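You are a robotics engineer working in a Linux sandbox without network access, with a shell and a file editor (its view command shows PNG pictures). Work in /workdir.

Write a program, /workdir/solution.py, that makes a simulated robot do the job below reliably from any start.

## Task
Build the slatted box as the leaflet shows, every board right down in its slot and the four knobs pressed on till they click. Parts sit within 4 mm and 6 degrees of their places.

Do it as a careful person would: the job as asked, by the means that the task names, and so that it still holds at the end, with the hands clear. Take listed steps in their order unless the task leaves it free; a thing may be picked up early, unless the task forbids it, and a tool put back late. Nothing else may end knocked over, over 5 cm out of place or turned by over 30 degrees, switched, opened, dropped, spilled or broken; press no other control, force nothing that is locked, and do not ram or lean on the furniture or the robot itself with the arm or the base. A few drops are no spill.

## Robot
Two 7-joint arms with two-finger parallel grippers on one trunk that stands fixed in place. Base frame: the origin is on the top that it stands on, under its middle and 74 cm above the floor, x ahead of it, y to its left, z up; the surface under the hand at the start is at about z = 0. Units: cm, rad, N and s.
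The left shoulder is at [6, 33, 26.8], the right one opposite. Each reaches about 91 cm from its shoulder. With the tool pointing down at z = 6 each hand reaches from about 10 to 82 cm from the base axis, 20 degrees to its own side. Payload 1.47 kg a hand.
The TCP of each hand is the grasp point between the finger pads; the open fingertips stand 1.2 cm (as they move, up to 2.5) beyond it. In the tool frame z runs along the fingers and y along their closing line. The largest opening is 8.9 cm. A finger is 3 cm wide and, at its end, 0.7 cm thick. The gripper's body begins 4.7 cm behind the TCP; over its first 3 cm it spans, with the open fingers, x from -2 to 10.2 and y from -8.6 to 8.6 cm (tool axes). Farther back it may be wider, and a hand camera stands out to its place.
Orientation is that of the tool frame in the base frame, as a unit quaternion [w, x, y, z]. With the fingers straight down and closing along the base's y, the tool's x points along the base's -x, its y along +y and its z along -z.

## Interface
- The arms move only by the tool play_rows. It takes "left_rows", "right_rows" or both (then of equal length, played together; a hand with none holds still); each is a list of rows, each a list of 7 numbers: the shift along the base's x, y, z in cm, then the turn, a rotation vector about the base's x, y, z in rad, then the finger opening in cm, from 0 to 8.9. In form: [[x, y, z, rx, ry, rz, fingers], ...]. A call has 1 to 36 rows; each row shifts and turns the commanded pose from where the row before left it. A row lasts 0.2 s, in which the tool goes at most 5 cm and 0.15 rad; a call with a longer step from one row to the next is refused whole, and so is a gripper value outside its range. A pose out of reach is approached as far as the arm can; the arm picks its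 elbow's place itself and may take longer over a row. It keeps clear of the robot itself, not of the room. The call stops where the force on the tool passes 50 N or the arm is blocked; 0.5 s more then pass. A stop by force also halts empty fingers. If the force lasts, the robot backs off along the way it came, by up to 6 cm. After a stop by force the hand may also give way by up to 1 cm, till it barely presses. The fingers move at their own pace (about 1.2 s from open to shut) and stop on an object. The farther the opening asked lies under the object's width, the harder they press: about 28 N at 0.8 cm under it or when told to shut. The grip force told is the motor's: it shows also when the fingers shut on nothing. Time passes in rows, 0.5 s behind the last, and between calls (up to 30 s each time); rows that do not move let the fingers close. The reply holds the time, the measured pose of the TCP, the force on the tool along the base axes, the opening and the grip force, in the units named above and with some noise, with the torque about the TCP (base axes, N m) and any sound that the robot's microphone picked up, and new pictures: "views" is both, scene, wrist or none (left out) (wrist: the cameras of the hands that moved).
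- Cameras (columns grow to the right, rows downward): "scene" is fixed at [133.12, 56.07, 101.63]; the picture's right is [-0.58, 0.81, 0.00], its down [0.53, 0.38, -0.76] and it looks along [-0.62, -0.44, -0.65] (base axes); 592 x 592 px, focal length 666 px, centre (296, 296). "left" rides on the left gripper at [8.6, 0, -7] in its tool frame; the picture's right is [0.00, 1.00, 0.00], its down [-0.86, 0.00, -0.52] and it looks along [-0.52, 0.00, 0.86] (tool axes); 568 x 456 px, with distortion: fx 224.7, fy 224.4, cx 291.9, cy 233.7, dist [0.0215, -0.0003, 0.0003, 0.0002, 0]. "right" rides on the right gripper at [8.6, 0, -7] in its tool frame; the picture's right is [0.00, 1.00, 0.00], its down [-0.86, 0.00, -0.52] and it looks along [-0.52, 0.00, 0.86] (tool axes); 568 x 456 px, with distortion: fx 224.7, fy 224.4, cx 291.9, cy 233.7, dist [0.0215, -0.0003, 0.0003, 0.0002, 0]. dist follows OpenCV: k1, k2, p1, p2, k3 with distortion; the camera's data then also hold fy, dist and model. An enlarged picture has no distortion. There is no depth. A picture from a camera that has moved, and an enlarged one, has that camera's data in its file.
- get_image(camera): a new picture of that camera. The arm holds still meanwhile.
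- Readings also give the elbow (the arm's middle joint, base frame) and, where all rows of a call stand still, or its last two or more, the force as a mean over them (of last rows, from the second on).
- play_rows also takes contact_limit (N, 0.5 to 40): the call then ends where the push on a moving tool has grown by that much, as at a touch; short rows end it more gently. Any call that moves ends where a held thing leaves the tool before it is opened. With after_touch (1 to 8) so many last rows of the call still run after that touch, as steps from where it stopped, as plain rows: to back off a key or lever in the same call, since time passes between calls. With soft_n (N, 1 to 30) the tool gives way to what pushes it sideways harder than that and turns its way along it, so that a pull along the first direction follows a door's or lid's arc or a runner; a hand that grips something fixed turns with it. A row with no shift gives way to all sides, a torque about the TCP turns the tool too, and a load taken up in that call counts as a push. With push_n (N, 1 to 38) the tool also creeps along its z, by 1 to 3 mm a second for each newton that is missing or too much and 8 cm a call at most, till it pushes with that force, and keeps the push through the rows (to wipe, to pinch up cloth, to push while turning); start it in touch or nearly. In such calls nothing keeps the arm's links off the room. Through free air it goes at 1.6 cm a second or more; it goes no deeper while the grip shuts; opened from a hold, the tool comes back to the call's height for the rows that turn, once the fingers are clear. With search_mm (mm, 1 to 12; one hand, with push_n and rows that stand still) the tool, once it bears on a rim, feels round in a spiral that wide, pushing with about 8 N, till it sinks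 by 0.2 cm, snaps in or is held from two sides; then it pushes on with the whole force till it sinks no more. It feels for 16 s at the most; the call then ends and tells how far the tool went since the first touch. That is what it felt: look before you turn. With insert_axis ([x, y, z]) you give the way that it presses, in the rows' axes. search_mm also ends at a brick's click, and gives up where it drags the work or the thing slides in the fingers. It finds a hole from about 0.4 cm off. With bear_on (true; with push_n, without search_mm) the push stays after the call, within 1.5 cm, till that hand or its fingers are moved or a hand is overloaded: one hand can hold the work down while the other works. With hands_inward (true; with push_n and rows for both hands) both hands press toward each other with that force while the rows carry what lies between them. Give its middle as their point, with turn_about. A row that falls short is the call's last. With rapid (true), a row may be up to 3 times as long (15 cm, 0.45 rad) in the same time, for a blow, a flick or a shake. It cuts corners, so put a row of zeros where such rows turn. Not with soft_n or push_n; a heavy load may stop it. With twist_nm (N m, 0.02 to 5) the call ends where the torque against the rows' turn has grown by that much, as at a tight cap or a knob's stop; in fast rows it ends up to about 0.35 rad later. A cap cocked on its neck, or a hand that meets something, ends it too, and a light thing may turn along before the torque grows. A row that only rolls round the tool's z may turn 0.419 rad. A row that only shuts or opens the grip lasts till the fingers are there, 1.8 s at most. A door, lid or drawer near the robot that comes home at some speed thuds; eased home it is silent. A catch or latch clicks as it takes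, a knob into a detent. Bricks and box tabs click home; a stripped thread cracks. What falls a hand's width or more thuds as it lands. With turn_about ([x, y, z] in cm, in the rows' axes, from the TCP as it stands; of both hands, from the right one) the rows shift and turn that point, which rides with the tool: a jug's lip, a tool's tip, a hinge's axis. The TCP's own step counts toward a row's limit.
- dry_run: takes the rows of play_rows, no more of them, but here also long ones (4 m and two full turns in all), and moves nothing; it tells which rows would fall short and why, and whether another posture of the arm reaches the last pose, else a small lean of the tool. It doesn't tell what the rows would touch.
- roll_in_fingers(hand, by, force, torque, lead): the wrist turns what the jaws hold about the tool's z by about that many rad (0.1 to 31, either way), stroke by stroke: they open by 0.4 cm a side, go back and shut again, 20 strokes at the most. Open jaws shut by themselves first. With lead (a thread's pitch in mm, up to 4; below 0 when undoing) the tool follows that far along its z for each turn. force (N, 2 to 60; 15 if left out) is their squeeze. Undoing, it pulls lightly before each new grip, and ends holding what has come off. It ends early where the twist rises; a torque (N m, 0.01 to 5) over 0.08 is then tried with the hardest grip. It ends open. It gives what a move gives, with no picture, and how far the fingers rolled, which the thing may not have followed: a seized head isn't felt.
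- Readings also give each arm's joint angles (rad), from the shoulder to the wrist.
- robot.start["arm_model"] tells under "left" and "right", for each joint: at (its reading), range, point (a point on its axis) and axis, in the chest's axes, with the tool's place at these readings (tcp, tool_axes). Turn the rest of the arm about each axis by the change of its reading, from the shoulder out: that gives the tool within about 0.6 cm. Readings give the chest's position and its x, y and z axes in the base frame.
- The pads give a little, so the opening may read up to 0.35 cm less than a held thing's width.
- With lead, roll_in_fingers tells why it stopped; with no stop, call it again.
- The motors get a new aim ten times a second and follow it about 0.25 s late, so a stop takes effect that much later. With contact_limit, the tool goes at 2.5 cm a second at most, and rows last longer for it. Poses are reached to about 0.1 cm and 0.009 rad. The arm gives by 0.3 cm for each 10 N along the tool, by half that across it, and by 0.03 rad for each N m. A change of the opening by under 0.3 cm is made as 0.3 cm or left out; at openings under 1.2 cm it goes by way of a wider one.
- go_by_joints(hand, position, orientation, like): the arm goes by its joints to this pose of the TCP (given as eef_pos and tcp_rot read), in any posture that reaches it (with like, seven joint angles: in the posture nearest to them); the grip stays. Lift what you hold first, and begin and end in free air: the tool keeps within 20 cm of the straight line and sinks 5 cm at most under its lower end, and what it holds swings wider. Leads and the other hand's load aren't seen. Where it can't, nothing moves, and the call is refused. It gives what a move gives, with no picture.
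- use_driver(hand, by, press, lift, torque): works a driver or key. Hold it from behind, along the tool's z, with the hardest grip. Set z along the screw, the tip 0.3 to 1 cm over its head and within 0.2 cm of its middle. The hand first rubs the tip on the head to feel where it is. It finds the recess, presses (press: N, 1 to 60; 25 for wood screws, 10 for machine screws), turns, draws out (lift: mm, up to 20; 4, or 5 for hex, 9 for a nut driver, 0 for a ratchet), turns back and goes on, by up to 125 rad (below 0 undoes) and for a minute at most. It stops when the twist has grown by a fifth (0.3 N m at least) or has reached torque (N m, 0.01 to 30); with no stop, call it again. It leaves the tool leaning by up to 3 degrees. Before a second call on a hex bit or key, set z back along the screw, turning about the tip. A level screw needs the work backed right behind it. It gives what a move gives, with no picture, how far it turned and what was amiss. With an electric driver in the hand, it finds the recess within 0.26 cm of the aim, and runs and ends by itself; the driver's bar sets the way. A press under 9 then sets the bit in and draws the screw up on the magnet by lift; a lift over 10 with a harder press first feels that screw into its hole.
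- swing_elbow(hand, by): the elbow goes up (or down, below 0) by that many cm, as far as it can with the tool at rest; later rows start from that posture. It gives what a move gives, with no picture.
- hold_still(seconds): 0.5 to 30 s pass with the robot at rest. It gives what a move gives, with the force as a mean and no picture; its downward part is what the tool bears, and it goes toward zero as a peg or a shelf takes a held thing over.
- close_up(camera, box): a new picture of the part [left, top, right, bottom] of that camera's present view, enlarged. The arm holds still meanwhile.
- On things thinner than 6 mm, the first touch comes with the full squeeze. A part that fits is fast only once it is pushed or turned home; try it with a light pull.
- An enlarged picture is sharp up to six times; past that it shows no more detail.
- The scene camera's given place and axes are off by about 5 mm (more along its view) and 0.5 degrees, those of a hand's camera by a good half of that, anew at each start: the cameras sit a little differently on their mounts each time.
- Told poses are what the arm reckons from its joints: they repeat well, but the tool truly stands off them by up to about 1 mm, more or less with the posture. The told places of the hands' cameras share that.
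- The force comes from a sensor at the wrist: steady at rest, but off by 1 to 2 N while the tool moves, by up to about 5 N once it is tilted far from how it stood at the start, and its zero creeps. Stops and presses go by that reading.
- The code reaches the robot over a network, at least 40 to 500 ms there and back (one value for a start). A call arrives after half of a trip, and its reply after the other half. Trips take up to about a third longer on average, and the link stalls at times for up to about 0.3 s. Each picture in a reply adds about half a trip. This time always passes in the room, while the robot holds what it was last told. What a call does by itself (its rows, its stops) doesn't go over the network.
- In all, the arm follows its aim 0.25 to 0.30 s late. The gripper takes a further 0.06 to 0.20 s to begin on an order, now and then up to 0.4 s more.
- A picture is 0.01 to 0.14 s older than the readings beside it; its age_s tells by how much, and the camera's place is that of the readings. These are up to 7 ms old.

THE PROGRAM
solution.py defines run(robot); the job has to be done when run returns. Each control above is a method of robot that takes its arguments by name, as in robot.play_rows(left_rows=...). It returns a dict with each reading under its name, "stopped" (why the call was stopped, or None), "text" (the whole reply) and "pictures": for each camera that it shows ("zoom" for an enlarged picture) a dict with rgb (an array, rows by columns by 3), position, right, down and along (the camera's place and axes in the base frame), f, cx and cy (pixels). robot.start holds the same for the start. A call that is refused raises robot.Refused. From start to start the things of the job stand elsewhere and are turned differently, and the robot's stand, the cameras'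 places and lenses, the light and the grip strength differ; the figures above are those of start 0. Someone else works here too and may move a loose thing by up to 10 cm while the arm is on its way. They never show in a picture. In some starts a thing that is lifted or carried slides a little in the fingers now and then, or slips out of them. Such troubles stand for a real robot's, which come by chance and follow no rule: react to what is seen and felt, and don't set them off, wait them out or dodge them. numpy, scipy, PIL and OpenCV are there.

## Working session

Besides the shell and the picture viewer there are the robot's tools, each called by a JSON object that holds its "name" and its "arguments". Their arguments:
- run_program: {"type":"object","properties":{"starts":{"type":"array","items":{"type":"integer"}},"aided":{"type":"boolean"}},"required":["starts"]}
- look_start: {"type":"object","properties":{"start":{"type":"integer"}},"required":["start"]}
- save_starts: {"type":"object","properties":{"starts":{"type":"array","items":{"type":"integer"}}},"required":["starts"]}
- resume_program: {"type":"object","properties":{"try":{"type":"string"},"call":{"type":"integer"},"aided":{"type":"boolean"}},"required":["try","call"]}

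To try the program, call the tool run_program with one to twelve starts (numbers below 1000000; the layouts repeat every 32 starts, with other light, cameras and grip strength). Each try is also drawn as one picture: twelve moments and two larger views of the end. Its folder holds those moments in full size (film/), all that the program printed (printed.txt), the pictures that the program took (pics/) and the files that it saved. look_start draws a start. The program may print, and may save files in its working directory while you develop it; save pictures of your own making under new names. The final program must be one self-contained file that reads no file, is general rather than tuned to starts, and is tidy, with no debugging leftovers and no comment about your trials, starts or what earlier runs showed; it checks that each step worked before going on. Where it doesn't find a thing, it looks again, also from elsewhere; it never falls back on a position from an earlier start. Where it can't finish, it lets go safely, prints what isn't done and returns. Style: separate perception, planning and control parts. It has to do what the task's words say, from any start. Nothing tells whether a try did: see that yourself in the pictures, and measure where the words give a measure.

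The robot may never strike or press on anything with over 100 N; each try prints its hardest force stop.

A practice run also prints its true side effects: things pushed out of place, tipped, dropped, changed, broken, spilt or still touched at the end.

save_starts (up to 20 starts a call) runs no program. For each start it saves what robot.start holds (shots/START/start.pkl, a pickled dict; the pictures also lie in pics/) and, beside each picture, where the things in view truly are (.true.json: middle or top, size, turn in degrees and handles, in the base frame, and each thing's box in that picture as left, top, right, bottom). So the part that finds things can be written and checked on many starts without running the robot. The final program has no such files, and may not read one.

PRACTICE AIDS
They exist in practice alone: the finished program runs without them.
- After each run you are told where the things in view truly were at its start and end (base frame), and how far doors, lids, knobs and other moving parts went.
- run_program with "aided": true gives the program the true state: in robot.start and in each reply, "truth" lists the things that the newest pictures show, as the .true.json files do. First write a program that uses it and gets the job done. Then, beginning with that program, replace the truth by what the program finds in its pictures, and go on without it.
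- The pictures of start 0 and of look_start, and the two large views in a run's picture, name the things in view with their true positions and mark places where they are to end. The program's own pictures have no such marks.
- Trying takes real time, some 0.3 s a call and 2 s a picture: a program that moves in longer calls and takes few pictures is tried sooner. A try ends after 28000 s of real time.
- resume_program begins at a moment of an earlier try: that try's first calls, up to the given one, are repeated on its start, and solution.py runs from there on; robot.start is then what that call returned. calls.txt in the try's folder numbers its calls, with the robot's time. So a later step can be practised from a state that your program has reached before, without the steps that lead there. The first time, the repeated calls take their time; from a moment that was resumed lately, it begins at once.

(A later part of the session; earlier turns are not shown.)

{"name": "run_program", "arguments": {"starts": [182,185,187,188,219,220,221,222,223,224,225,226], "aided": true}}

```text
start 182: the program ran to its end; ended at 1048 s after 475 calls; force stops 0; side effects: none; picture: runs/033_start182/film.png
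truly, at the start (base frame, cm): mortised floor board middle [51.7, 0.2, 0.9], turned 64.0 degrees; corner post middle [48.2, 36.4, 6.8], turned 141.0 degrees; corner post middle [52.1, 41.3, 6.8], turned 51.0 degrees; corner post middle [47.2, 45.1, 6.8], turned 141.0 degrees; corner post middle [43.4, 40.3, 6.8], turned -129.0 degrees; side slat middle [59.2, -30.8, 2.8], turned 104.0 degrees; side slat middle [67.4, -28.7, 2.8], turned 104.0 degrees; side slat middle [63.3, -29.7, 2.8], turned 104.0 degrees; side slat middle [55.2, -31.8, 2.8], turned 104.0 degrees; end board middle [65.0, 22.6, 5.4], turned -164.0 degrees; end board middle [62.7, 30.9, 5.4], turned -164.0 degrees; divider board middle [63.8, 26.8, 5.4], turned -164.0 degrees; post knob middle [48.9, -45.2, 1.2], turned 169.0 degrees; post knob middle [43.3, -34.1, 1.2], turned -160.0 degrees; post knob middle [38.1, -23.3, 1.2], turned 146.0 degrees; post knob middle [48.3, -23.2, 1.2], turned 11.0 degrees
truly, at the end (base frame, cm): mortised floor board middle [51.7, 0.2, 0.9], turned 64.0 degrees; corner post middle [52.5, -12.1, 6.4], turned 64.0 degrees; corner post middle [50.9, 12.5, 6.4], turned -116.0 degrees; corner post middle [41.4, -6.7, 6.4], turned -26.0 degrees; corner post middle [62.0, 7.0, 6.4], turned 154.0 degrees; side slat middle [57.6, -2.7, 4.1], turned 64.0 degrees; side slat middle [45.9, 3.1, 4.1], turned -116.0 degrees; side slat middle [46.0, 3.1, 8.7], turned -116.0 degrees; side slat middle [57.5, -2.6, 8.7], turned -116.0 degrees; end board middle [56.5, 10.1, 6.4], turned 154.0 degrees; end board middle [46.8, -9.6, 6.4], turned 154.0 degrees; divider board middle [51.7, 0.1, 5.2], turned 154.0 degrees; post knob middle [52.5, -12.1, 12.4], turned -159.0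 degrees; post knob middle [50.9, 12.5, 12.4], turned -105.0 degrees; post knob middle [62.0, 7.0, 12.4], turned -171.0 degrees; post knob middle [41.4, -6.7, 12.4], turned 27.0 degrees
calls 475 real 1359 cpu 142

start 185: the program ran to its end; ended at 1039 s after 499 calls; force stops 0; side effects: none; picture: runs/033_start185/film.png
truly, at the start (base frame, cm): mortised floor board middle [54.9, 2.8, 0.9], turned 104.0 degrees; corner post middle [56.4, 44.5, 6.8], turned 148.0 degrees; corner post middle [59.7, 49.8, 6.8], turned 58.0 degrees; corner post middle [54.5, 53.0, 6.8], turned 148.0 degrees; corner post middle [51.2, 47.8, 6.8], turned -122.0 degrees; side slat middle [55.5, -27.1, 2.8], turned 120.0 degrees; side slat middle [62.8, -23.0, 2.8], turned 120.0 degrees; side slat middle [59.2, -25.0, 2.8], turned 120.0 degrees; side slat middle [51.9, -29.2, 2.8], turned 120.0 degrees; end board middle [61.1, 26.6, 5.4], turned 175.0 degrees; end board middle [61.9, 35.2, 5.4], turned 175.0 degrees; divider board middle [61.5, 30.9, 5.4], turned 175.0 degrees; post knob middle [27.8, -28.2, 1.2], turned 119.0 degrees; post knob middle [42.4, -17.9, 1.2], turned 102.0 degrees; post knob middle [40.5, -23.0, 1.2], turned 174.0 degrees; post knob middle [37.0, -7.0, 1.2], turned 176.0 degrees
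truly, at the end (base frame, cm): mortised floor board middle [54.8, 2.8, 0.9], turned 105.0 degrees; corner post middle [58.2, 14.7, 6.4], turned -165.0 degrees; corner post middle [46.2, 11.6, 6.4], turned -75.0 degrees; corner post middle [51.5, -9.1, 6.4], turned 14.0 degrees; corner post middle [63.5, -6.0, 6.4], turned 105.0 degrees; side slat middle [61.2, 4.5, 4.1], turned 105.0 degrees; side slat middle [48.6, 1.2, 4.1], turned -76.0 degrees; side slat middle [48.6, 1.1, 8.7], turned -76.0 degrees; side slat middle [61.1, 4.5, 8.7], turned -76.0 degrees; end board middle [57.7, -7.8, 6.4], turned -166.0 degrees; end board middle [52.2, 13.5, 6.4], turned -165.0 degrees; divider board middle [54.8, 2.8, 5.2], turned -166.0 degrees; post knob middle [46.2, 11.6, 12.4], turned -153.0 degrees; post knob middle [63.5, -6.0, 12.4], turned 105.0 degrees; post knob middle [51.5, -9.1, 12.4], turned -161.0 degrees; post knob middle [58.2, 14.7, 12.4], turned -145.0 degrees
calls 499 real 1434 cpu 161

start 187: the program ran to its end; ended at 993 s after 478 calls; force stops 0; side effects: none; picture: runs/033_start187/film.png
truly, at the start (base frame, cm): mortised floor board middle [52.2, -4.6, 0.9], turned 10.0 degrees; corner post middle [53.2, 38.2, 6.8], turned -144.0 degrees; corner post middle [49.6, 43.2, 6.8], turned 126.0 degrees; corner post middle [44.5, 39.6, 6.8], turned -144.0 degrees; corner post middle [48.1, 34.5, 6.8], turned -54.0 degrees; side slat middle [62.5, -28.8, 2.8], turned 97.0 degrees; side slat middle [70.8, -27.8, 2.8], turned 97.0 degrees; side slat middle [66.6, -28.3, 2.8], turned 97.0 degrees; side slat middle [58.3, -29.3, 2.8], turned 97.0 degrees; end board middle [53.1, 17.6, 5.4], turned 143.0 degrees; end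 board middle [58.2, 24.6, 5.4], turned 143.0 degrees; divider board middle [55.6, 21.1, 5.4], turned 143.0 degrees; post knob middle [33.5, -43.4, 1.2], turned -39.0 degrees; post knob middle [38.6, -28.4, 1.2], turned 124.0 degrees; post knob middle [41.3, -20.6, 1.2], turned -139.0 degrees; post knob middle [35.3, -22.8, 1.2], turned 145.0 degrees
truly, at the end (base frame, cm): mortised floor board middle [52.2, -4.6, 0.9], turned 10.0 degrees; corner post middle [61.8, 3.3, 6.4], turned -170.0 degrees; corner post middle [42.8, -12.6, 6.4], turned 10.0 degrees; corner post middle [63.9, -8.9, 6.4], turned 100.0 degrees; corner post middle [40.7, -0.3, 6.4], turned -80.0 degrees; side slat middle [51.2, 1.8, 4.1], turned -170.0 degrees; side slat middle [53.4, -11.0, 4.1], turned 10.0 degrees; side slat middle [53.5, -11.0, 8.7], turned -170.0 degrees; side slat middle [51.2, 1.8, 8.7], turned -170.0 degrees; end board middle [63.1, -2.8, 6.4], turned 100.0 degrees; end board middle [41.5, -6.5, 6.4], turned 100.0 degrees; divider board middle [52.2, -4.6, 5.2], turned 100.0 degrees; post knob middle [42.8, -12.6, 12.4], turned 0.0 degrees; post knob middle [63.9, -8.9, 12.4], turned 151.0 degrees; post knob middle [61.8, 3.3, 12.4], turned -114.0 degrees; post knob middle [40.7, -0.3, 12.4], turned -177.0 degrees
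calls 478 real 1265 cpu 144

start 188: the program ran to its end; ended at 1155 s after 554 calls; force stops 0; side effects: none; picture: runs/033_start188/film.png
truly, at the start (base frame, cm): mortised floor board middle [56.5, -3.4, 0.9], turned -109.0 degrees; corner post middle [63.2, 30.4, 6.8], turned 151.0 degrees; corner post middle [66.2, 35.9, 6.8], turned 61.0 degrees; corner post middle [60.7, 38.8, 6.8], turned 151.0 degrees; corner post middle [57.8, 33.4, 6.8], turned -119.0 degrees; side slat middle [58.6, -36.8, 2.8], turned 109.0 degrees; side slat middle [66.5, -34.0, 2.8], turned 109.0 degrees; side slat middle [62.5, -35.4, 2.8], turned 109.0 degrees; side slat middle [54.6, -38.2, 2.8], turned 109.0 degrees; end board middle [52.2, 15.0, 5.4], turned 178.0 degrees; end board middle [52.4, 23.6, 5.4], turned 178.0 degrees; divider board middle [52.3, 19.3, 5.4], turned 178.0 degrees; post knob middle [40.6, -46.5, 1.2], turned -19.0 degrees; post knob middle [42.0, -29.0, 1.2], turned 67.0 degrees; post knob middle [42.9, -35.3, 1.2], turned 67.0 degrees; post knob middle [41.3, -22.6, 1.2], turned 6.0 degrees
truly, at the end (base frame, cm): mortised floor board middle [56.5, -3.4, 0.9], turned -109.0 degrees; corner post middle [65.8, 4.7, 6.4], turned 161.0 degrees; corner post middle [58.9, -15.5, 6.4], turned 71.0 degrees; corner post middle [47.2, -11.5, 6.4], turned -19.0 degrees; corner post middle [54.1, 8.7, 6.4], turned -108.0 degrees; side slat middle [62.7, -5.5, 4.1], turned -109.0 degrees; side slat middle [50.4, -1.3, 4.1], turned -109.0 degrees; side slat middle [50.4, -1.3, 8.7], turned -109.0 degrees; side slat middle [62.7, -5.5, 8.7], turned -109.0 degrees; end board middle [60.0, 7.0, 6.4], turned 161.0 degrees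; end board middle [53.0, -13.8, 6.4], turned 161.0 degrees; divider board middle [56.5, -3.4, 5.2], turned 161.0 degrees; post knob middle [47.2, -11.5, 12.4], turned -152.0 degrees; post knob middle [54.1, 8.7, 12.4], turned 99.0 degrees; post knob middle [58.9, -15.5, 12.4], turned 77.0 degrees; post knob middle [65.8, 4.7, 12.4], turned 52.0 degrees
calls 554 real 1501 cpu 162

start 219: the program ran to its end; ended at 1096 s after 522 calls; force stops 0; side effects: none; picture: runs/033_start219/film.png
truly, at the start (base frame, cm): mortised floor board middle [52.2, -4.6, 0.9], turned 10.0 degrees; corner post middle [53.2, 38.2, 6.8], turned -144.0 degrees; corner post middle [49.6, 43.2, 6.8], turned 126.0 degrees; corner post middle [44.5, 39.6, 6.8], turned -144.0 degrees; corner post middle [48.1, 34.5, 6.8], turned -54.0 degrees; side slat middle [62.5, -28.8, 2.8], turned 97.0 degrees; side slat middle [70.8, -27.8, 2.8], turned 97.0 degrees; side slat middle [66.6, -28.3, 2.8], turned 97.0 degrees; side slat middle [58.3, -29.3, 2.8], turned 97.0 degrees; end board middle [53.1, 17.6, 5.4], turned 143.0 degrees; end board middle [58.2, 24.6, 5.4], turned 143.0 degrees; divider board middle [55.6, 21.1, 5.4], turned 143.0 degrees; post knob middle [33.5, -43.4, 1.2], turned -39.0 degrees; post knob middle [38.6, -28.4, 1.2], turned 124.0 degrees; post knob middle [41.3, -20.6, 1.2], turned -139.0 degrees; post knob middle [35.3, -22.8, 1.2], turned 145.0 degrees
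truly, at the end (base frame, cm): mortised floor board middle [52.2, -4.6, 0.9], turned 10.0 degrees; corner post middle [61.8, 3.3, 6.4], turned -170.0 degrees; corner post middle [40.7, -0.3, 6.4], turned -80.0 degrees; corner post middle [63.9, -8.9, 6.4], turned 100.0 degrees; corner post middle [42.8, -12.5, 6.4], turned 10.0 degrees; side slat middle [51.2, 1.8, 4.1], turned -170.0 degrees; side slat middle [53.4, -11.0, 4.1], turned 10.0 degrees; side slat middle [53.5, -11.0, 8.7], turned -170.0 degrees; side slat middle [51.3, 1.8, 8.7], turned -170.0 degrees; end board middle [63.1, -2.8, 6.4], turned 100.0 degrees; end board middle [41.4, -6.5, 6.4], turned 100.0 degrees; divider board middle [52.3, -4.6, 5.2], turned -80.0 degrees; post knob middle [40.7, -0.3, 12.4], turned 16.0 degrees; post knob middle [42.8, -12.5, 12.4], turned 136.0 degrees; post knob middle [63.9, -8.9, 12.4], turned 76.0 degrees; post knob middle [61.8, 3.3, 12.4], turned 170.0 degrees
calls 522 real 1439 cpu 155

start 220: the program ran to its end; ended at 1191 s after 557 calls; force stops 0; side effects: none; picture: runs/033_start220/film.png
truly, at the start (base frame, cm): mortised floor board middle [56.5, -3.4, 0.9], turned -109.0 degrees; corner post middle [63.2, 30.4, 6.8], turned 151.0 degrees; corner post middle [66.2, 35.9, 6.8], turned 61.0 degrees; corner post middle [60.7, 38.8, 6.8], turned 151.0 degrees; corner post middle [57.8, 33.4, 6.8], turned -119.0 degrees; side slat middle [58.6, -36.8, 2.8], turned 109.0 degrees; side slat middle [66.5, -34.0, 2.8], turned 109.0 degrees; side slat middle [62.5, -35.4, 2.8], turned 109.0 degrees; side slat middle [54.6, -38.2, 2.8], turned 109.0 degrees; end board middle [52.2, 15.0, 5.4], turned 178.0 degrees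; end board middle [52.4, 23.6, 5.4], turned 178.0 degrees; divider board middle [52.3, 19.3, 5.4], turned 178.0 degrees; post knob middle [40.6, -46.5, 1.2], turned -19.0 degrees; post knob middle [42.0, -29.0, 1.2], turned 67.0 degrees; post knob middle [42.9, -35.3, 1.2], turned 67.0 degrees; post knob middle [41.3, -22.6, 1.2], turned 6.0 degrees
truly, at the end (base frame, cm): mortised floor board middle [56.5, -3.4, 0.9], turned -109.0 degrees; corner post middle [65.9, 4.8, 6.4], turned 161.0 degrees; corner post middle [58.9, -15.5, 6.4], turned 71.0 degrees; corner post middle [47.2, -11.5, 6.4], turned -19.0 degrees; corner post middle [54.1, 8.8, 6.4], turned -109.0 degrees; side slat middle [62.7, -5.4, 4.1], turned -109.0 degrees; side slat middle [50.4, -1.2, 4.1], turned -109.0 degrees; side slat middle [50.4, -1.2, 8.7], turned -109.0 degrees; side slat middle [62.7, -5.4, 8.7], turned -109.0 degrees; end board middle [60.2, 7.0, 6.4], turned 161.0 degrees; end board middle [53.0, -13.8, 6.4], turned 161.0 degrees; divider board middle [56.5, -3.4, 5.2], turned 161.0 degrees; post knob middle [47.2, -11.5, 12.4], turned 25.0 degrees; post knob middle [65.9, 4.8, 12.4], turned 30.0 degrees; post knob middle [58.9, -15.5, 12.4], turned 78.0 degrees; post knob middle [54.1, 8.8, 12.4], turned 30.0 degrees
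calls 557 real 1622 cpu 188

start 221: the program ran to its end; ended at 1712 s after 768 calls; force stops 0; side effects: none; picture: runs/033_start221/film.png
truly, at the start (base frame, cm): mortised floor board middle [52.4, 4.4, 0.9], turned 100.0 degrees; corner post middle [54.3, 41.3, 6.8], turned 174.0 degrees; corner post middle [55.0, 47.5, 6.8], turned 84.0 degrees; corner post middle [48.8, 48.1, 6.8], turned 174.0 degrees; corner post middle [48.1, 42.0, 6.8], turned -96.0 degrees; side slat middle [51.7, -24.0, 2.8], turned 81.0 degrees; side slat middle [60.0, -25.3, 2.8], turned 81.0 degrees; side slat middle [55.9, -24.6, 2.8], turned 81.0 degrees; side slat middle [47.6, -23.3, 2.8], turned 81.0 degrees; end board middle [61.9, 23.9, 5.4], turned 164.0 degrees; end board middle [64.3, 32.2, 5.4], turned 164.0 degrees; divider board middle [63.1, 28.0, 5.4], turned 164.0 degrees; post knob middle [28.1, -36.2, 1.2], turned 27.0 degrees; post knob middle [41.9, -37.0, 1.2], turned -92.0 degrees; post knob middle [27.2, -20.2, 1.2], turned -122.0 degrees; post knob middle [37.9, -5.4, 1.2], turned -4.0 degrees
truly, at the end (base frame, cm): mortised floor board middle [52.3, 4.5, 0.9], turned 100.0 degrees; corner post middle [60.3, -4.9, 6.4], turned 100.0 degrees; corner post middle [48.1, -7.1, 6.4], turned 10.0 degrees; corner post middle [56.6, 16.1, 6.4], turned -170.0 degrees; corner post middle [44.3, 14.0, 6.4], turned -80.0 degrees; side slat middle [58.8, 5.7, 4.1], turned 100.0 degrees; side slat middle [45.9, 3.4, 4.1], turned 100.0 degrees; side slat middle [45.9, 3.5, 8.7], turned -80.0 degrees; side slat middle [58.8, 5.6, 8.7], turned 100.0 degrees; end board middle [54.3, -6.3, 6.4], turned -170.0 degrees; end board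 middle [50.3, 15.3, 6.4], turned -170.0 degrees; divider board middle [52.3, 4.5, 5.2], turned -170.0 degrees; post knob middle [56.6, 16.1, 12.4], turned 17.0 degrees; post knob middle [60.3, -4.9, 12.4], turned -69.0 degrees; post knob middle [48.1, -7.1, 12.4], turned -49.0 degrees; post knob middle [44.3, 14.0, 12.4], turned 29.0 degrees
calls 768 real 2047 cpu 241

start 222: the program ran to its end; ended at 1850 s after 736 calls; force stops 0; side effects: none; picture: runs/033_start222/film.png
truly, at the start (base frame, cm): mortised floor board middle [53.4, -9.1, 0.9], turned -10.0 degrees; corner post middle [46.2, 34.1, 6.8], turned 153.0 degrees; corner post middle [49.0, 39.6, 6.8], turned 63.0 degrees; corner post middle [43.5, 42.4, 6.8], turned 153.0 degrees; corner post middle [40.7, 36.8, 6.8], turned -117.0 degrees; side slat middle [60.3, -32.2, 2.8], turned 68.0 degrees; side slat middle [68.1, -35.3, 2.8], turned 68.0 degrees; side slat middle [64.2, -33.7, 2.8], turned 68.0 degrees; side slat middle [56.4, -30.7, 2.8], turned 68.0 degrees; end board middle [46.4, 18.2, 5.4], turned 143.0 degrees; end board middle [51.6, 25.0, 5.4], turned 143.0 degrees; divider board middle [49.0, 21.6, 5.4], turned 143.0 degrees; post knob middle [23.2, -36.0, 1.2], turned 65.0 degrees; post knob middle [26.0, -27.6, 1.2], turned -89.0 degrees; post knob middle [45.2, -35.0, 1.2], turned -86.0 degrees; post knob middle [37.7, -25.8, 1.2], turned -60.0 degrees
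truly, at the end (base frame, cm): mortised floor board middle [53.4, -9.0, 0.9], turned -10.0 degrees; corner post middle [41.8, -13.2, 6.4], turned -10.0 degrees; corner post middle [62.9, -16.9, 6.4], turned 80.0 degrees; corner post middle [65.1, -4.7, 6.4], turned 170.0 degrees; corner post middle [44.0, -1.0, 6.4], turned -100.0 degrees; side slat middle [54.6, -2.6, 4.1], turned -10.0 degrees; side slat middle [52.3, -15.4, 4.1], turned -10.0 degrees; side slat middle [52.3, -15.3, 8.7], turned -10.0 degrees; side slat middle [54.7, -2.6, 8.7], turned -10.0 degrees; end board middle [64.2, -10.9, 6.4], turned -100.0 degrees; end board middle [42.6, -7.0, 6.4], turned 80.0 degrees; divider board middle [53.4, -8.9, 5.2], turned 80.0 degrees; post knob middle [62.9, -16.9, 12.4], turned 174.0 degrees; post knob middle [44.0, -1.0, 12.4], turned 171.0 degrees; post knob middle [65.1, -4.7, 12.4], turned -62.0 degrees; post knob middle [41.8, -13.2, 12.4], turned 41.0 degrees
calls 736 real 2130 cpu 276

start 223: the program ran to its end; ended at 988 s after 483 calls; force stops 0; side effects: none; picture: runs/033_start223/film.png
truly, at the start (base frame, cm): mortised floor board middle [58.0, 0.6, 0.9], turned 131.0 degrees; corner post middle [46.4, 40.3, 6.8], turned -163.0 degrees; corner post middle [44.6, 46.2, 6.8], turned 107.0 degrees; corner post middle [38.7, 44.5, 6.8], turned -163.0 degrees; corner post middle [40.5, 38.5, 6.8], turned -73.0 degrees; side slat middle [47.9, -30.0, 2.8], turned 83.0 degrees; side slat middle [56.3, -31.0, 2.8], turned 83.0 degrees; side slat middle [52.1, -30.5, 2.8], turned 83.0 degrees; side slat middle [43.8, -29.5, 2.8], turned 83.0 degrees; end board middle [48.0, 21.6, 5.4], turned 155.0 degrees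; end board middle [51.7, 29.4, 5.4], turned 155.0 degrees; divider board middle [49.9, 25.5, 5.4], turned 155.0 degrees; post knob middle [25.4, -44.3, 1.2], turned 45.0 degrees; post knob middle [33.3, -35.7, 1.2], turned -112.0 degrees; post knob middle [28.4, -25.3, 1.2], turned -160.0 degrees; post knob middle [39.8, -12.1, 1.2], turned 156.0 degrees
truly, at the end (base frame, cm): mortised floor board middle [57.9, 0.6, 0.9], turned 131.0 degrees; corner post middle [69.7, -3.4, 6.4], turned 131.0 degrees; corner post middle [60.3, -11.6, 6.4], turned 41.0 degrees; corner post middle [55.6, 12.7, 6.4], turned -139.0 degrees; corner post middle [46.2, 4.5, 6.4], turned -48.0 degrees; side slat middle [62.9, 4.8, 4.1], turned -49.0 degrees; side slat middle [53.1, -3.7, 4.1], turned -49.0 degrees; side slat middle [53.1, -3.7, 8.7], turned -49.0 degrees; side slat middle [62.9, 4.8, 8.7], turned 131.0 degrees; end board middle [65.3, -7.6, 6.4], turned -139.0 degrees; end board middle [50.8, 8.9, 6.4], turned -139.0 degrees; divider board middle [58.0, 0.6, 5.2], turned -139.0 degrees; post knob middle [46.2, 4.5, 12.4], turned 110.0 degrees; post knob middle [60.3, -11.6, 12.4], turned -86.0 degrees; post knob middle [55.6, 12.7, 12.4], turned -61.0 degrees; post knob middle [69.7, -3.4, 12.4], turned 151.0 degrees
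calls 483 real 1254 cpu 137

start 224: the program ran to its end; ended at 630 s after 289 calls; force stops 0; side effects: sc end1 on the floor; picture: runs/033_start224/film.png
truly, at the start (base frame, cm): mortised floor board middle [59.5, -13.8, 0.9], turned 0.0 degrees; corner post middle [49.9, 32.6, 6.8], turned -177.0 degrees; corner post middle [49.6, 38.8, 6.8], turned 93.0 degrees; corner post middle [43.4, 38.4, 6.8], turned -177.0 degrees; corner post middle [43.7, 32.2, 6.8], turned -87.0 degrees; side slat middle [57.7, -37.5, 2.8], turned 75.0 degrees; side slat middle [65.8, -39.6, 2.8], turned 75.0 degrees; side slat middle [61.7, -38.6, 2.8], turned 75.0 degrees; side slat middle [53.6, -36.4, 2.8], turned 75.0 degrees; end board middle [58.9, 16.7, 5.4], turned 176.0 degrees; end board middle [59.5, 25.3, 5.4], turned 176.0 degrees; divider board middle [59.2, 21.0, 5.4], turned 176.0 degrees; post knob middle [46.6, -43.2, 1.2], turned -106.0 degrees; post knob middle [45.3, -36.4, 1.2], turned 110.0 degrees; post knob middle [44.0, -25.6, 1.2], turned 63.0 degrees; post knob middle [37.4, -10.3, 1.2], turned -71.0 degrees
truly, at the end (base frame, cm): mortised floor board middle [59.5, -13.8, 0.9], turned 0.0 degrees; corner post middle [70.2, -7.7, 6.4], turned 179.0 degrees; corner post middle [70.1, -20.1, 6.4], turned 90.0 degrees; corner post middle [48.7, -19.9, 6.4], turned -1.0 degrees; corner post middle [48.9, -7.5, 6.4], turned -90.0 degrees; side slat middle [57.7, -37.5, 2.8], turned 75.0 degrees; side slat middle [65.8, -39.6, 2.8], turned 75.0 degrees; side slat middle [61.7, -38.6, 2.8], turned 75.0 degrees; side slat middle [53.6, -36.4, 2.8], turned 75.0 degrees; end board middle [70.5, -13.8, 6.4], turned -91.0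 degrees; end board middle [134.8, -0.3, -68.5], turned -117.0 degrees; divider board middle [59.5, -13.8, 5.2], turned 89.0 degrees; post knob middle [46.6, -43.2, 1.2], turned -106.0 degrees; post knob middle [45.3, -36.4, 1.2], turned 110.0 degrees; post knob middle [44.0, -25.6, 1.2], turned 63.0 degrees; post knob middle [37.4, -10.3, 1.2], turned -71.0 degrees
Can't go on: the end board that has fallen can't be found.
Not done: end board, 1 of 2.
Not done: green slat, 2 of 2.
Not done: cream slat, 2 of 2.
Not done: knob, 4 of 4.
calls 289 real 854 cpu 127

start 225: the program ran to its end; ended at 1121 s after 524 calls; force stops 0; side effects: none; picture: runs/033_start225/film.png
truly, at the start (base frame, cm): mortised floor board middle [50.0, -1.4, 0.9], turned 89.0 degrees; corner post middle [62.5, 35.3, 6.8], turned -151.0 degrees; corner post middle [59.5, 40.8, 6.8], turned 119.0 degrees; corner post middle [54.1, 37.8, 6.8], turned -151.0 degrees; corner post middle [57.0, 32.3, 6.8], turned -61.0 degrees; side slat middle [60.1, -27.6, 2.8], turned 80.0 degrees; side slat middle [68.4, -29.1, 2.8], turned 80.0 degrees; side slat middle [64.3, -28.3, 2.8], turned 80.0 degrees; side slat middle [56.0, -26.8, 2.8], turned 80.0 degrees; end board middle [57.1, 17.3, 5.4], turned -177.0 degrees; end board middle [56.6, 25.9, 5.4], turned -177.0 degrees; divider board middle [56.9, 21.6, 5.4], turned -177.0 degrees; post knob middle [37.5, -48.4, 1.2], turned 86.0 degrees; post knob middle [44.0, -40.0, 1.2], turned -4.0 degrees; post knob middle [50.0, -36.8, 1.2], turned -86.0 degrees; post knob middle [49.5, -21.3, 1.2], turned -113.0 degrees
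truly, at the end (base frame, cm): mortised floor board middle [50.0, -1.4, 0.9], turned 89.0 degrees; corner post middle [56.4, 9.2, 6.4], turned 179.0 degrees; corner post middle [56.0, -12.2, 6.4], turned 90.0 degrees; corner post middle [43.6, -12.0, 6.4], turned -1.0 degrees; corner post middle [43.9, 9.4, 6.4], turned -91.0 degrees; side slat middle [56.5, -1.5, 4.1], turned 89.0 degrees; side slat middle [43.4, -1.3, 4.1], turned -91.0 degrees; side slat middle [56.5, -1.5, 8.7], turned 89.0 degrees; side slat middle [43.5, -1.3, 8.7], turned -91.0 degrees; end board middle [50.2, 9.6, 6.4], turned 180.0 degrees; end board middle [49.9, -12.4, 6.4], turned 179.0 degrees; divider board middle [49.9, -1.4, 5.2], turned 179.0 degrees; post knob middle [43.6, -12.0, 12.4], turned 28.0 degrees; post knob middle [56.0, -12.2, 12.4], turned 33.0 degrees; post knob middle [43.9, 9.4, 12.4], turned -42.0 degrees; post knob middle [56.4, 9.2, 12.4], turned -86.0 degrees
calls 524 real 1463 cpu 191

start 226: the program ran to its end; ended at 1594 s after 769 calls; force stops 0; side effects: none; picture: runs/033_start226/film.png
truly, at the start (base frame, cm): mortised floor board middle [56.9, 1.5, 0.9], turned -45.0 degrees; corner post middle [61.8, 41.7, 6.8], turned -155.0 degrees; corner post middle [59.1, 47.3, 6.8], turned 115.0 degrees; corner post middle [53.5, 44.7, 6.8], turned -155.0 degrees; corner post middle [56.2, 39.1, 6.8], turned -65.0 degrees; side slat middle [54.4, -30.4, 2.8], turned 68.0 degrees; side slat middle [62.2, -33.6, 2.8], turned 68.0 degrees; side slat middle [58.3, -32.0, 2.8], turned 68.0 degrees; side slat middle [50.5, -28.8, 2.8], turned 68.0 degrees; end board middle [45.6, 22.7, 5.4], turned -178.0 degrees; end board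 middle [45.3, 31.3, 5.4], turned -178.0 degrees; divider board middle [45.4, 27.0, 5.4], turned -178.0 degrees; post knob middle [27.6, -34.3, 1.2], turned -103.0 degrees; post knob middle [34.3, -29.7, 1.2], turned -121.0 degrees; post knob middle [38.7, -20.9, 1.2], turned 76.0 degrees; post knob middle [34.3, -10.5, 1.2], turned 78.0 degrees
truly, at the end (base frame, cm): mortised floor board middle [56.9, 1.5, 0.9], turned -45.0 degrees; corner post middle [53.6, 13.4, 6.4], turned -135.0 degrees; corner post middle [60.1, -10.5, 6.4], turned 45.0 degrees; corner post middle [68.9, -1.6, 6.4], turned 135.0 degrees; corner post middle [44.9, 4.6, 6.4], turned -44.0 degrees; side slat middle [61.4, 6.1, 4.1], turned -45.0 degrees; side slat middle [52.3, -3.1, 4.1], turned -45.0 degrees; side slat middle [52.4, -3.2, 8.7], turned -45.0 degrees; side slat middle [61.5, 6.0, 8.7], turned -45.0 degrees; end board middle [64.8, -6.2, 6.4], turned -135.0 degrees; end board middle [49.1, 9.3, 6.4], turned -134.0 degrees; divider board middle [56.9, 1.4, 5.2], turned -135.0 degrees; post knob middle [53.6, 13.4, 12.4], turned -147.0 degrees; post knob middle [60.1, -10.5, 12.4], turned -105.0 degrees; post knob middle [44.9, 4.6, 12.4], turned -28.0 degrees; post knob middle [68.9, -1.6, 12.4], turned 110.0 degrees
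calls 769 real 1960 cpu 257
```

```bash
cd /workdir; cat ev.sh; ./ev.sh 033_start224 170 40
```

```text
#!/bin/bash
# compact events of a batch: ev.sh 016 [width] [lines]
for d in /workdir/runs/$1*; do echo "== $(basename $d): snaps $(grep -c 'heard: snap' $d/log.txt)"; grep -E "^EVENT|Error" $d/log.txt | grep -v "heard: thud" | sed -e "s/^EVENT //; s/'', //g; s/, ''//g; s/; the commanded pose.*//; s/stopped in row [0-9]* //; s/'//g; s/ERR(own axes)/E/; s/, /,/g; s/find_fallen/ff/; s/ yaw .*//; s/ hand out of reach.*row/ OOR/" | cut -c1-${2:-110} | head -${3:-14} | tr '\n' ';'; echo; done
== 033_start224: snaps 0
#148 lower post short 0.94;DROP divider [59.0,21.0,11.0];#168 find_seated [divider,divider] -> True;DROP end board [58.0,21.0,24.0];#226 misfit [end board] -> inf;#226 misfit [end board] -> inf;#226 ff end board -> True [52.6,-12.5,13.8] lean 158  E [10.91,-10.6,-11.99];#235 ff end board -> False [52.6,-12.5,13.8] lean 158  E [10.91,-10.6,-11.99];#241 misfit [end board] -> inf;#241 misfit [end board] -> inf;#241 ff end board -> True [69.8,-12.6,7.0] lean 7  E [-1.34,-0.5,0.44];#252 ff end board -> False [69.8,-12.6,7.0] lean 7  E [-1.34,-0.5,0.44];#257 misfit [end board] -> inf;#257 misfit [end board] -> inf;#257 ff end board -> False [69.8,-12.6,7.0] lean 7  E [-1.34,-0.5,0.44];#262 misfit [end board] -> inf;#262 misfit [end board] -> inf;#262 ff end board -> True [59.7,-14.1,6.4] lean 173  E [0.97,10.69,0.67];#272 ff end board -> False [59.7,-14.1,6.4] lean 173  E [0.97,10.69,0.67];#278 misfit [end board] -> inf;#278 misfit [end board] -> inf;#278 ff end board -> True [59.0,-13.4,4.7] lean 10  E [0.15,11.58,0.3];#287 ff end board -> False [59.0,-13.4,4.7] lean 10  E [0.15,11.58,0.3];regain [-0.209,0.33,0.597,1.653,0.075,1.145,-1.333];regained [0.422,-0.133,0.012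,1.574,-0.002,1.696,-0.003];
```

```bash
cd /workdir && for s in 221 222 226; do ./ev.sh 033_start$s 150 70; done
```

```text
== 033_start221: snaps 4
DROP post [55.0,47.0,14.0];#57 find_seated [post,post] -> True;#65 t=149 [51.67,20.22,24.56] (left hand): the held thing left the tool;#71 misfit [post] -> inf;#71 misfit [post] -> inf;#71 ff post -> True [59.7,20.2,1.9] lean 97  E [0.62,-0.18,-0.11];#78 ff post -> True [59.7,20.0,1.3] lean 90  E [0.05,0.05,0.0];rescue None 0s;righting None;dragging post (left,[59.7,20.0,5.2],0,[-8.7,2.2,0.0]);#90 ff post -> True [51.0,22.1,1.4] lean 89  E [0.07,0.01,-0.06];#97 ff post -> True [51.1,22.1,1.3] lean 90  E [0.01,-0.04,-0.03];rescue left post rims True tilt 0 roll -0 grasp [1.3,-0.0,2.9] -> ([0.0,0.0,10.2],0) [48.0,-7.0,1.0] cost 7.6 1s;#177 t=382 [48.25,-7.16,24.48] (left hand): the held thing left the tool;#186 misfit [post] -> inf;#186 misfit [post] -> inf;#186 misfit [post] -> inf;#186 misfit [post] -> inf;#186 misfit [post] -> inf;#186 misfit [post] -> inf;#186 ff post -> True [50.5,-12.2,4.9] lean 71  E [0.04,-0.05,0.0];#193 ff post -> True [50.5,-12.2,5.0] lean 71  E [-0.0,-0.02,-0.02];rescue None 0s;righting None;dragging post (right,[50.5,-12.2,9.2],0,[-2.3,8.7,0.0]);#204 ff post -> True [51.7,-12.6,2.9] lean 91  E [0.02,0.06,-0.01];#211 ff post -> True [51.7,-12.6,2.9] lean 91  E [-0.05,0.03,0.01];rescue right post rims True tilt -21 roll -26 grasp [-0.0,-1.7,2.9] -> ([0.0,0.0,9.4],0) [54.0,41.0,1.0] cost 18.3 0s;#255 t=563 [48.18,-7.14,24.55] (left hand): the held thing left the tool;#264 misfit [post] -> inf;#264 misfit [post] -> inf;#264 misfit [post] -> inf;#264 misfit [post] -> inf;#264 misfit [post] -> inf;#264 ff post -> True [57.5,-10.1,1.4] lean 91  E [-0.09,-0.01,0.05];#271 ff post -> True [57.4,-10.2,1.5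] lean 92  E [-0.23,-0.1,0.0];rescue None 0s;righting None;dragging post (right,[57.8,-10.0,5.5],10,[-1.5,-0.3,0.0]);#282 ff post -> True [56.2,-10.5,1.4] lean 91  E [0.07,-0.14,-0.05];#289 ff post -> True [56.2,-10.4,1.4] lean 90  E [0.05,-0.05,-0.02];rescue None 0s;righting None;dragging post (right,[56.2,-10.4,5.2],0,[-9.0,-0.2,0.0]);#301 ff post -> True [47.2,-10.9,1.3] lean 90  E [0.05,-0.05,0.0];#308 ff post -> True [47.2,-10.8,1.3] lean 90  E [0.04,-0.02,0.03];rescue right post rims True tilt -0 roll 0 grasp [-0.0,-1.3,2.9] -> ([0.0,0.0,10.2],0) [54.0,41.0,1.0] cost 7.6 1s;#331 t=752 [53.24,33.31,25.42] (left hand): the held thing left the tool;#337 misfit [post] -> inf;#337 misfit [post] -> inf;#337 misfit [post] -> inf;#337 misfit [post] -> inf;#337 misfit [post] -> inf;#337 ff post -> True [53.8,32.0,1.4] lean 91  E [0.07,-0.09,0.18];#344 ff post -> True [53.7,31.9,1.3] lean 90  E [0.04,-0.0,0.14];rescue None 0s;righting None;dragging post (left,[53.7,31.9,5.2],0,[-7.6,-4.9,0.0]);#355 ff post -> True [46.2,26.9,1.4] lean 89  E [0.04,0.07,0.11];#362 ff post -> True [46.2,27.0,1.3] lean 90  E [-0.04,0.01,0.17];rescue left post rims True tilt -0 roll -0 grasp [-1.3,0.0,2.9] -> ([0.0,0.0,10.2],0) [48.0,-7.0,1.0] cost 8.4 1s;#372 seize [post] -> False;#380 misfit [post] -> inf;#380 misfit [post] -> inf;#380 misfit [post] -> inf;#380 misfit [post] -> inf;#380 ff post -> True [50.6,23.6,1.3] lean 90  E [-0.03,0.03,0.11];#387 ff post -> True [50.6,23.6,1.3] lean 90  E [-0.02,0.03,0.12];rescue left post rims True tilt 20 roll -0 grasp [-1.7,0.0,2.9] -> ([0.0,0.0,9.4],0) [48.0,-7.0,1.0] cost 11.7 1s;DROP cream slat [56.0,-20.0,24.0];
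== 033_start222: snaps 4
#63 lower post short 1.03;#107 lower post short 1.06;#109 lower post short 1.09;#111 lower post short 1.06;#113 lower post short 0.92;#116 lower post short 1.12;#119 lower post short 1.12;#121 lower post short 1.12;#124 lower post short 1.13;DROP end board [52.0,25.0,15.0];#188 find_seated [end board,end board] -> True;DROP cream slat [63.0,-23.0,25.0];#271 misfit [cream slat] -> inf;#271 ff cream slat -> True [59.8,-20.6,0.8] lean 80  E [-0.12,0.44,-0.16];#279 ff cream slat -> True [59.6,-20.6,0.6] lean 85  E [-0.05,-0.17,-0.15];rescue None 0s;righting None;dragging cream slat None;#304 ff cream slat -> True [59.6,-20.6,0.7] lean 80  E [-0.05,-0.37,-0.12];#311 ff cream slat -> True [59.6,-20.6,0.5] lean 85  E [0.04,0.13,-0.16];rescue None 0s;righting None;dragging cream slat (right,[59.6,-20.6,3.7],30,[-9.0,0.2,0.0]);#322 ff cream slat -> True [50.9,-20.2,0.6] lean 86  E [0.03,-0.16,0.09];#330 ff cream slat -> True [50.9,-20.2,0.5] lean 87  E [-0.0,-0.08,-0.13];rescue None 0s;righting None;dragging cream slat (right,[50.9,-20.2,3.4],0,[-1.5,0.0,0.0]);#343 ff cream slat -> True [49.7,-20.2,0.6] lean 85  E [-0.07,-0.19,0.15];#352 ff cream slat -> True [49.6,-20.3,0.6] lean 83  E [0.07,-0.25,-0.17];rescue right cream slat rims True tilt 0 roll 7 grasp [-3.0,-2.2,2.3] -> ([3.2,0.0,5.5],20) [52.0,-16.0,6.0] cost 36.9 1s;#365 seize [cream slat] -> False;#372 misfit [cream slat] -> inf;#372 misfit [cream slat] -> inf;#372 ff cream slat -> True [49.4,-21.4,0.6] lean 85  E [-0.04,0.17,-0.08];#380 ff cream slat -> True [49.4,-21.4,0.4] lean 89  E [-0.03,-0.04,0.07];rescue None 0s;righting None;dragging cream slat (right,[49.3,-21.4,3.6],30,[6.0,-0.0,0.0]);#394 ff cream slat -> True [55.5,-21.4,0.7] lean 81  E [0.05,-0.33,0.12];#401 ff cream slat -> True [55.5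,-21.3,0.7] lean 82  E [-0.07,0.25,0.09];rescue None 0s;righting None;dragging cream slat (right,[55.1,-21.3,3.6],-10,[-1.5,0.2,0.0]);#412 ff cream slat -> True [54.2,-21.0,0.7] lean 82  E [0.06,-0.32,-0.09];#419 ff cream slat -> True [54.2,-21.1,0.7] lean 82  E [-0.02,0.32,-0.16];rescue right cream slat rims True tilt 0 roll 8 grasp [-6.0,-2.2,2.3] -> ([3.2,0.0,5.1],20) [52.0,-16.0,6.0] cost 25.5 1s;#430 seize [cream slat] -> False;#436 misfit [cream slat] -> inf;#436 misfit [cream slat] -> inf;#436 ff cream slat -> True [54.0,-22.1,0.6] lean 85  E [-0.04,-0.19,0.15];#443 ff cream slat -> True [54.0,-22.2,0.7] lean 82  E [-0.03,0.3,-0.18];rescue right cream slat rims True tilt 20 roll 8 grasp [-3.0,-2.6,2.3] -> ([3.2,0.0,5.1],20) [52.0,-16.0,6.0] cost 13.2 2s;#454 seize [cream slat] -> False;#460 misfit [cream slat] -> inf;#460 misfit [cream slat] -> inf;#460 ff cream slat -> True [54.6,-19.9,1.0] lean 72  E [0.02,0.63,0.04];#467 ff cream slat -> True [54.6,-19.7,0.4] lean 90  E [-0.01,-0.04,0.05];rescue None 0s;righting None;dragging cream slat (right,[54.6,-19.8,3.6],-30,[-7.4,1.3,0.0]);#480 ff cream slat -> True [47.3,-18.4,0.4] lean 89  E [0.1,-0.02,0.01];#489 ff cream slat -> True [47.4,-18.4,0.4] lean 88  E [0.04,0.03,-0.05];rescue None 0s;righting None;dragging cream slat (right,[47.4,-18.4,3.3],0,[-0.1,-1.5,0.0]);#501 ff cream slat -> True [47.4,-19.7,0.6] lean 83  E [0.06,-0.23,0.07];#508 ff cream slat -> True [47.4,-19.7,0.7] lean 81  E [-0.06,0.29,0.08];rescue None 0s;righting None;
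== 033_start226: snaps 4
#86 lower post short 1.10;#101 t=206 [56.37,23.3,24.58] (left hand): the held thing left the tool;#108 misfit [post] -> inf;#108 misfit [post] -> inf;#108 misfit [post] -> inf;#108 misfit [post] -> inf;#108 ff post -> True [63.5,34.3,1.3] lean 90  E [-0.08,0.02,-0.22];#115 ff post -> True [63.5,34.3,1.3] lean 90  E [0.02,0.08,-0.23];rescue left post rims True tilt -0 roll -0 grasp [1.3,-0.0,2.9] -> ([0.0,0.0,9.4],10) [53.0,13.0,1.0] cost 8.9 1s;#149 lower post short 1.04;#151 lower post short 1.25;#174 lower post short 1.09;DROP end board [45.0,31.0,20.0];#239 find_seated [end board,end board] -> True;DROP green slat [54.0,-5.0,22.0];#298 misfit [green slat] -> inf;#298 misfit [green slat] -> inf;#298 ff green slat -> True [50.9,-6.5,1.6] lean 67  E [0.05,-0.16,-0.12];#305 ff green slat -> True [51.0,-6.3,1.5] lean 71  E [-0.01,0.05,-0.03];rescue right green slat rims True tilt -3 roll 19 grasp [-6.0,-2.2,2.3] -> ([3.2,0.0,4.7],0) [52.0,-3.0,2.0] cost 8.7 1s;#377 lower green slat short 0.55;#378 lower green slat short 0.42;#458 t=938 [60.08,-18.93,17.95] (left hand): the held thing left the tool;#467 ff knob -> True [46.8,-1.8,1.1] lean 0  E [0.08,0.12,-0.05];#474 ff knob -> True [46.7,-1.9,1.1] lean 0  E [-0.01,0.02,-0.05];DROP knob [32.0,-25.0,18.0];#547 ff knob -> True [36.9,-28.4,1.4] lean 113  E [-0.14,0.13,-0.01];#556 ff knob -> True [37.1,-28.2,1.5] lean 112  E [-0.14,-0.07,-0.09];righting right lean 112 grasp tilt 0 world tilt 0 -> [45.0,-18.0,2.0] lean 112 cost 40.1;#580 ff knob -> True [43.3,-17.8,1.4] lean 113  E [-0.15,0.09,-0.04];#589 ff knob -> True [43.4,-17.7,1.5] lean 112  E [-0.14,-0.04,-0.05];righting left lean 112 grasp tilt -38 world tilt 38 -> [36.0,-17.0,1.0] lean 36 cost 14.1;#610 t=1244 [38.72,-13.3,8.87] (left hand): the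 held thing left the tool;#623 ff knob -> True [44.0,-8.0,1.4] lean 122  E [-0.1,0.08,-0.0];#630 ff knob -> True [44.0,-7.8,1.4] lean 114  E [-0.13,-0.04,-0.09];righting left lean 114 grasp tilt -38 world tilt 38 -> [36.0,-17.0,1.0] lean 38 cost 15.1;#664 ff knob -> True [36.1,-18.0,1.2] lean 0  E [-0.03,-0.12,-0.05];#674 ff knob -> True [36.1,-17.9,1.1] lean 0  E [0.05,0.05,-0.05];dragging knob (right,[46.5,-2.3,5.1],38,[-5.8,-1.5,0.0]);#721 ff knob -> True [40.8,-3.0,1.4] lean 114  E [-0.35,0.13,0.18];#728 ff knob -> True [41.1,-3.2,1.2] lean 0  E [-0.01,-0.0,-0.05];#743 lower knob short 0.50;regain [-0.246,-0.469,-0.213,2.211,-0.098,1.395,-0.417];regained [0.407,-0.126,0.026,1.566,0.002,1.703,-0.005];
```

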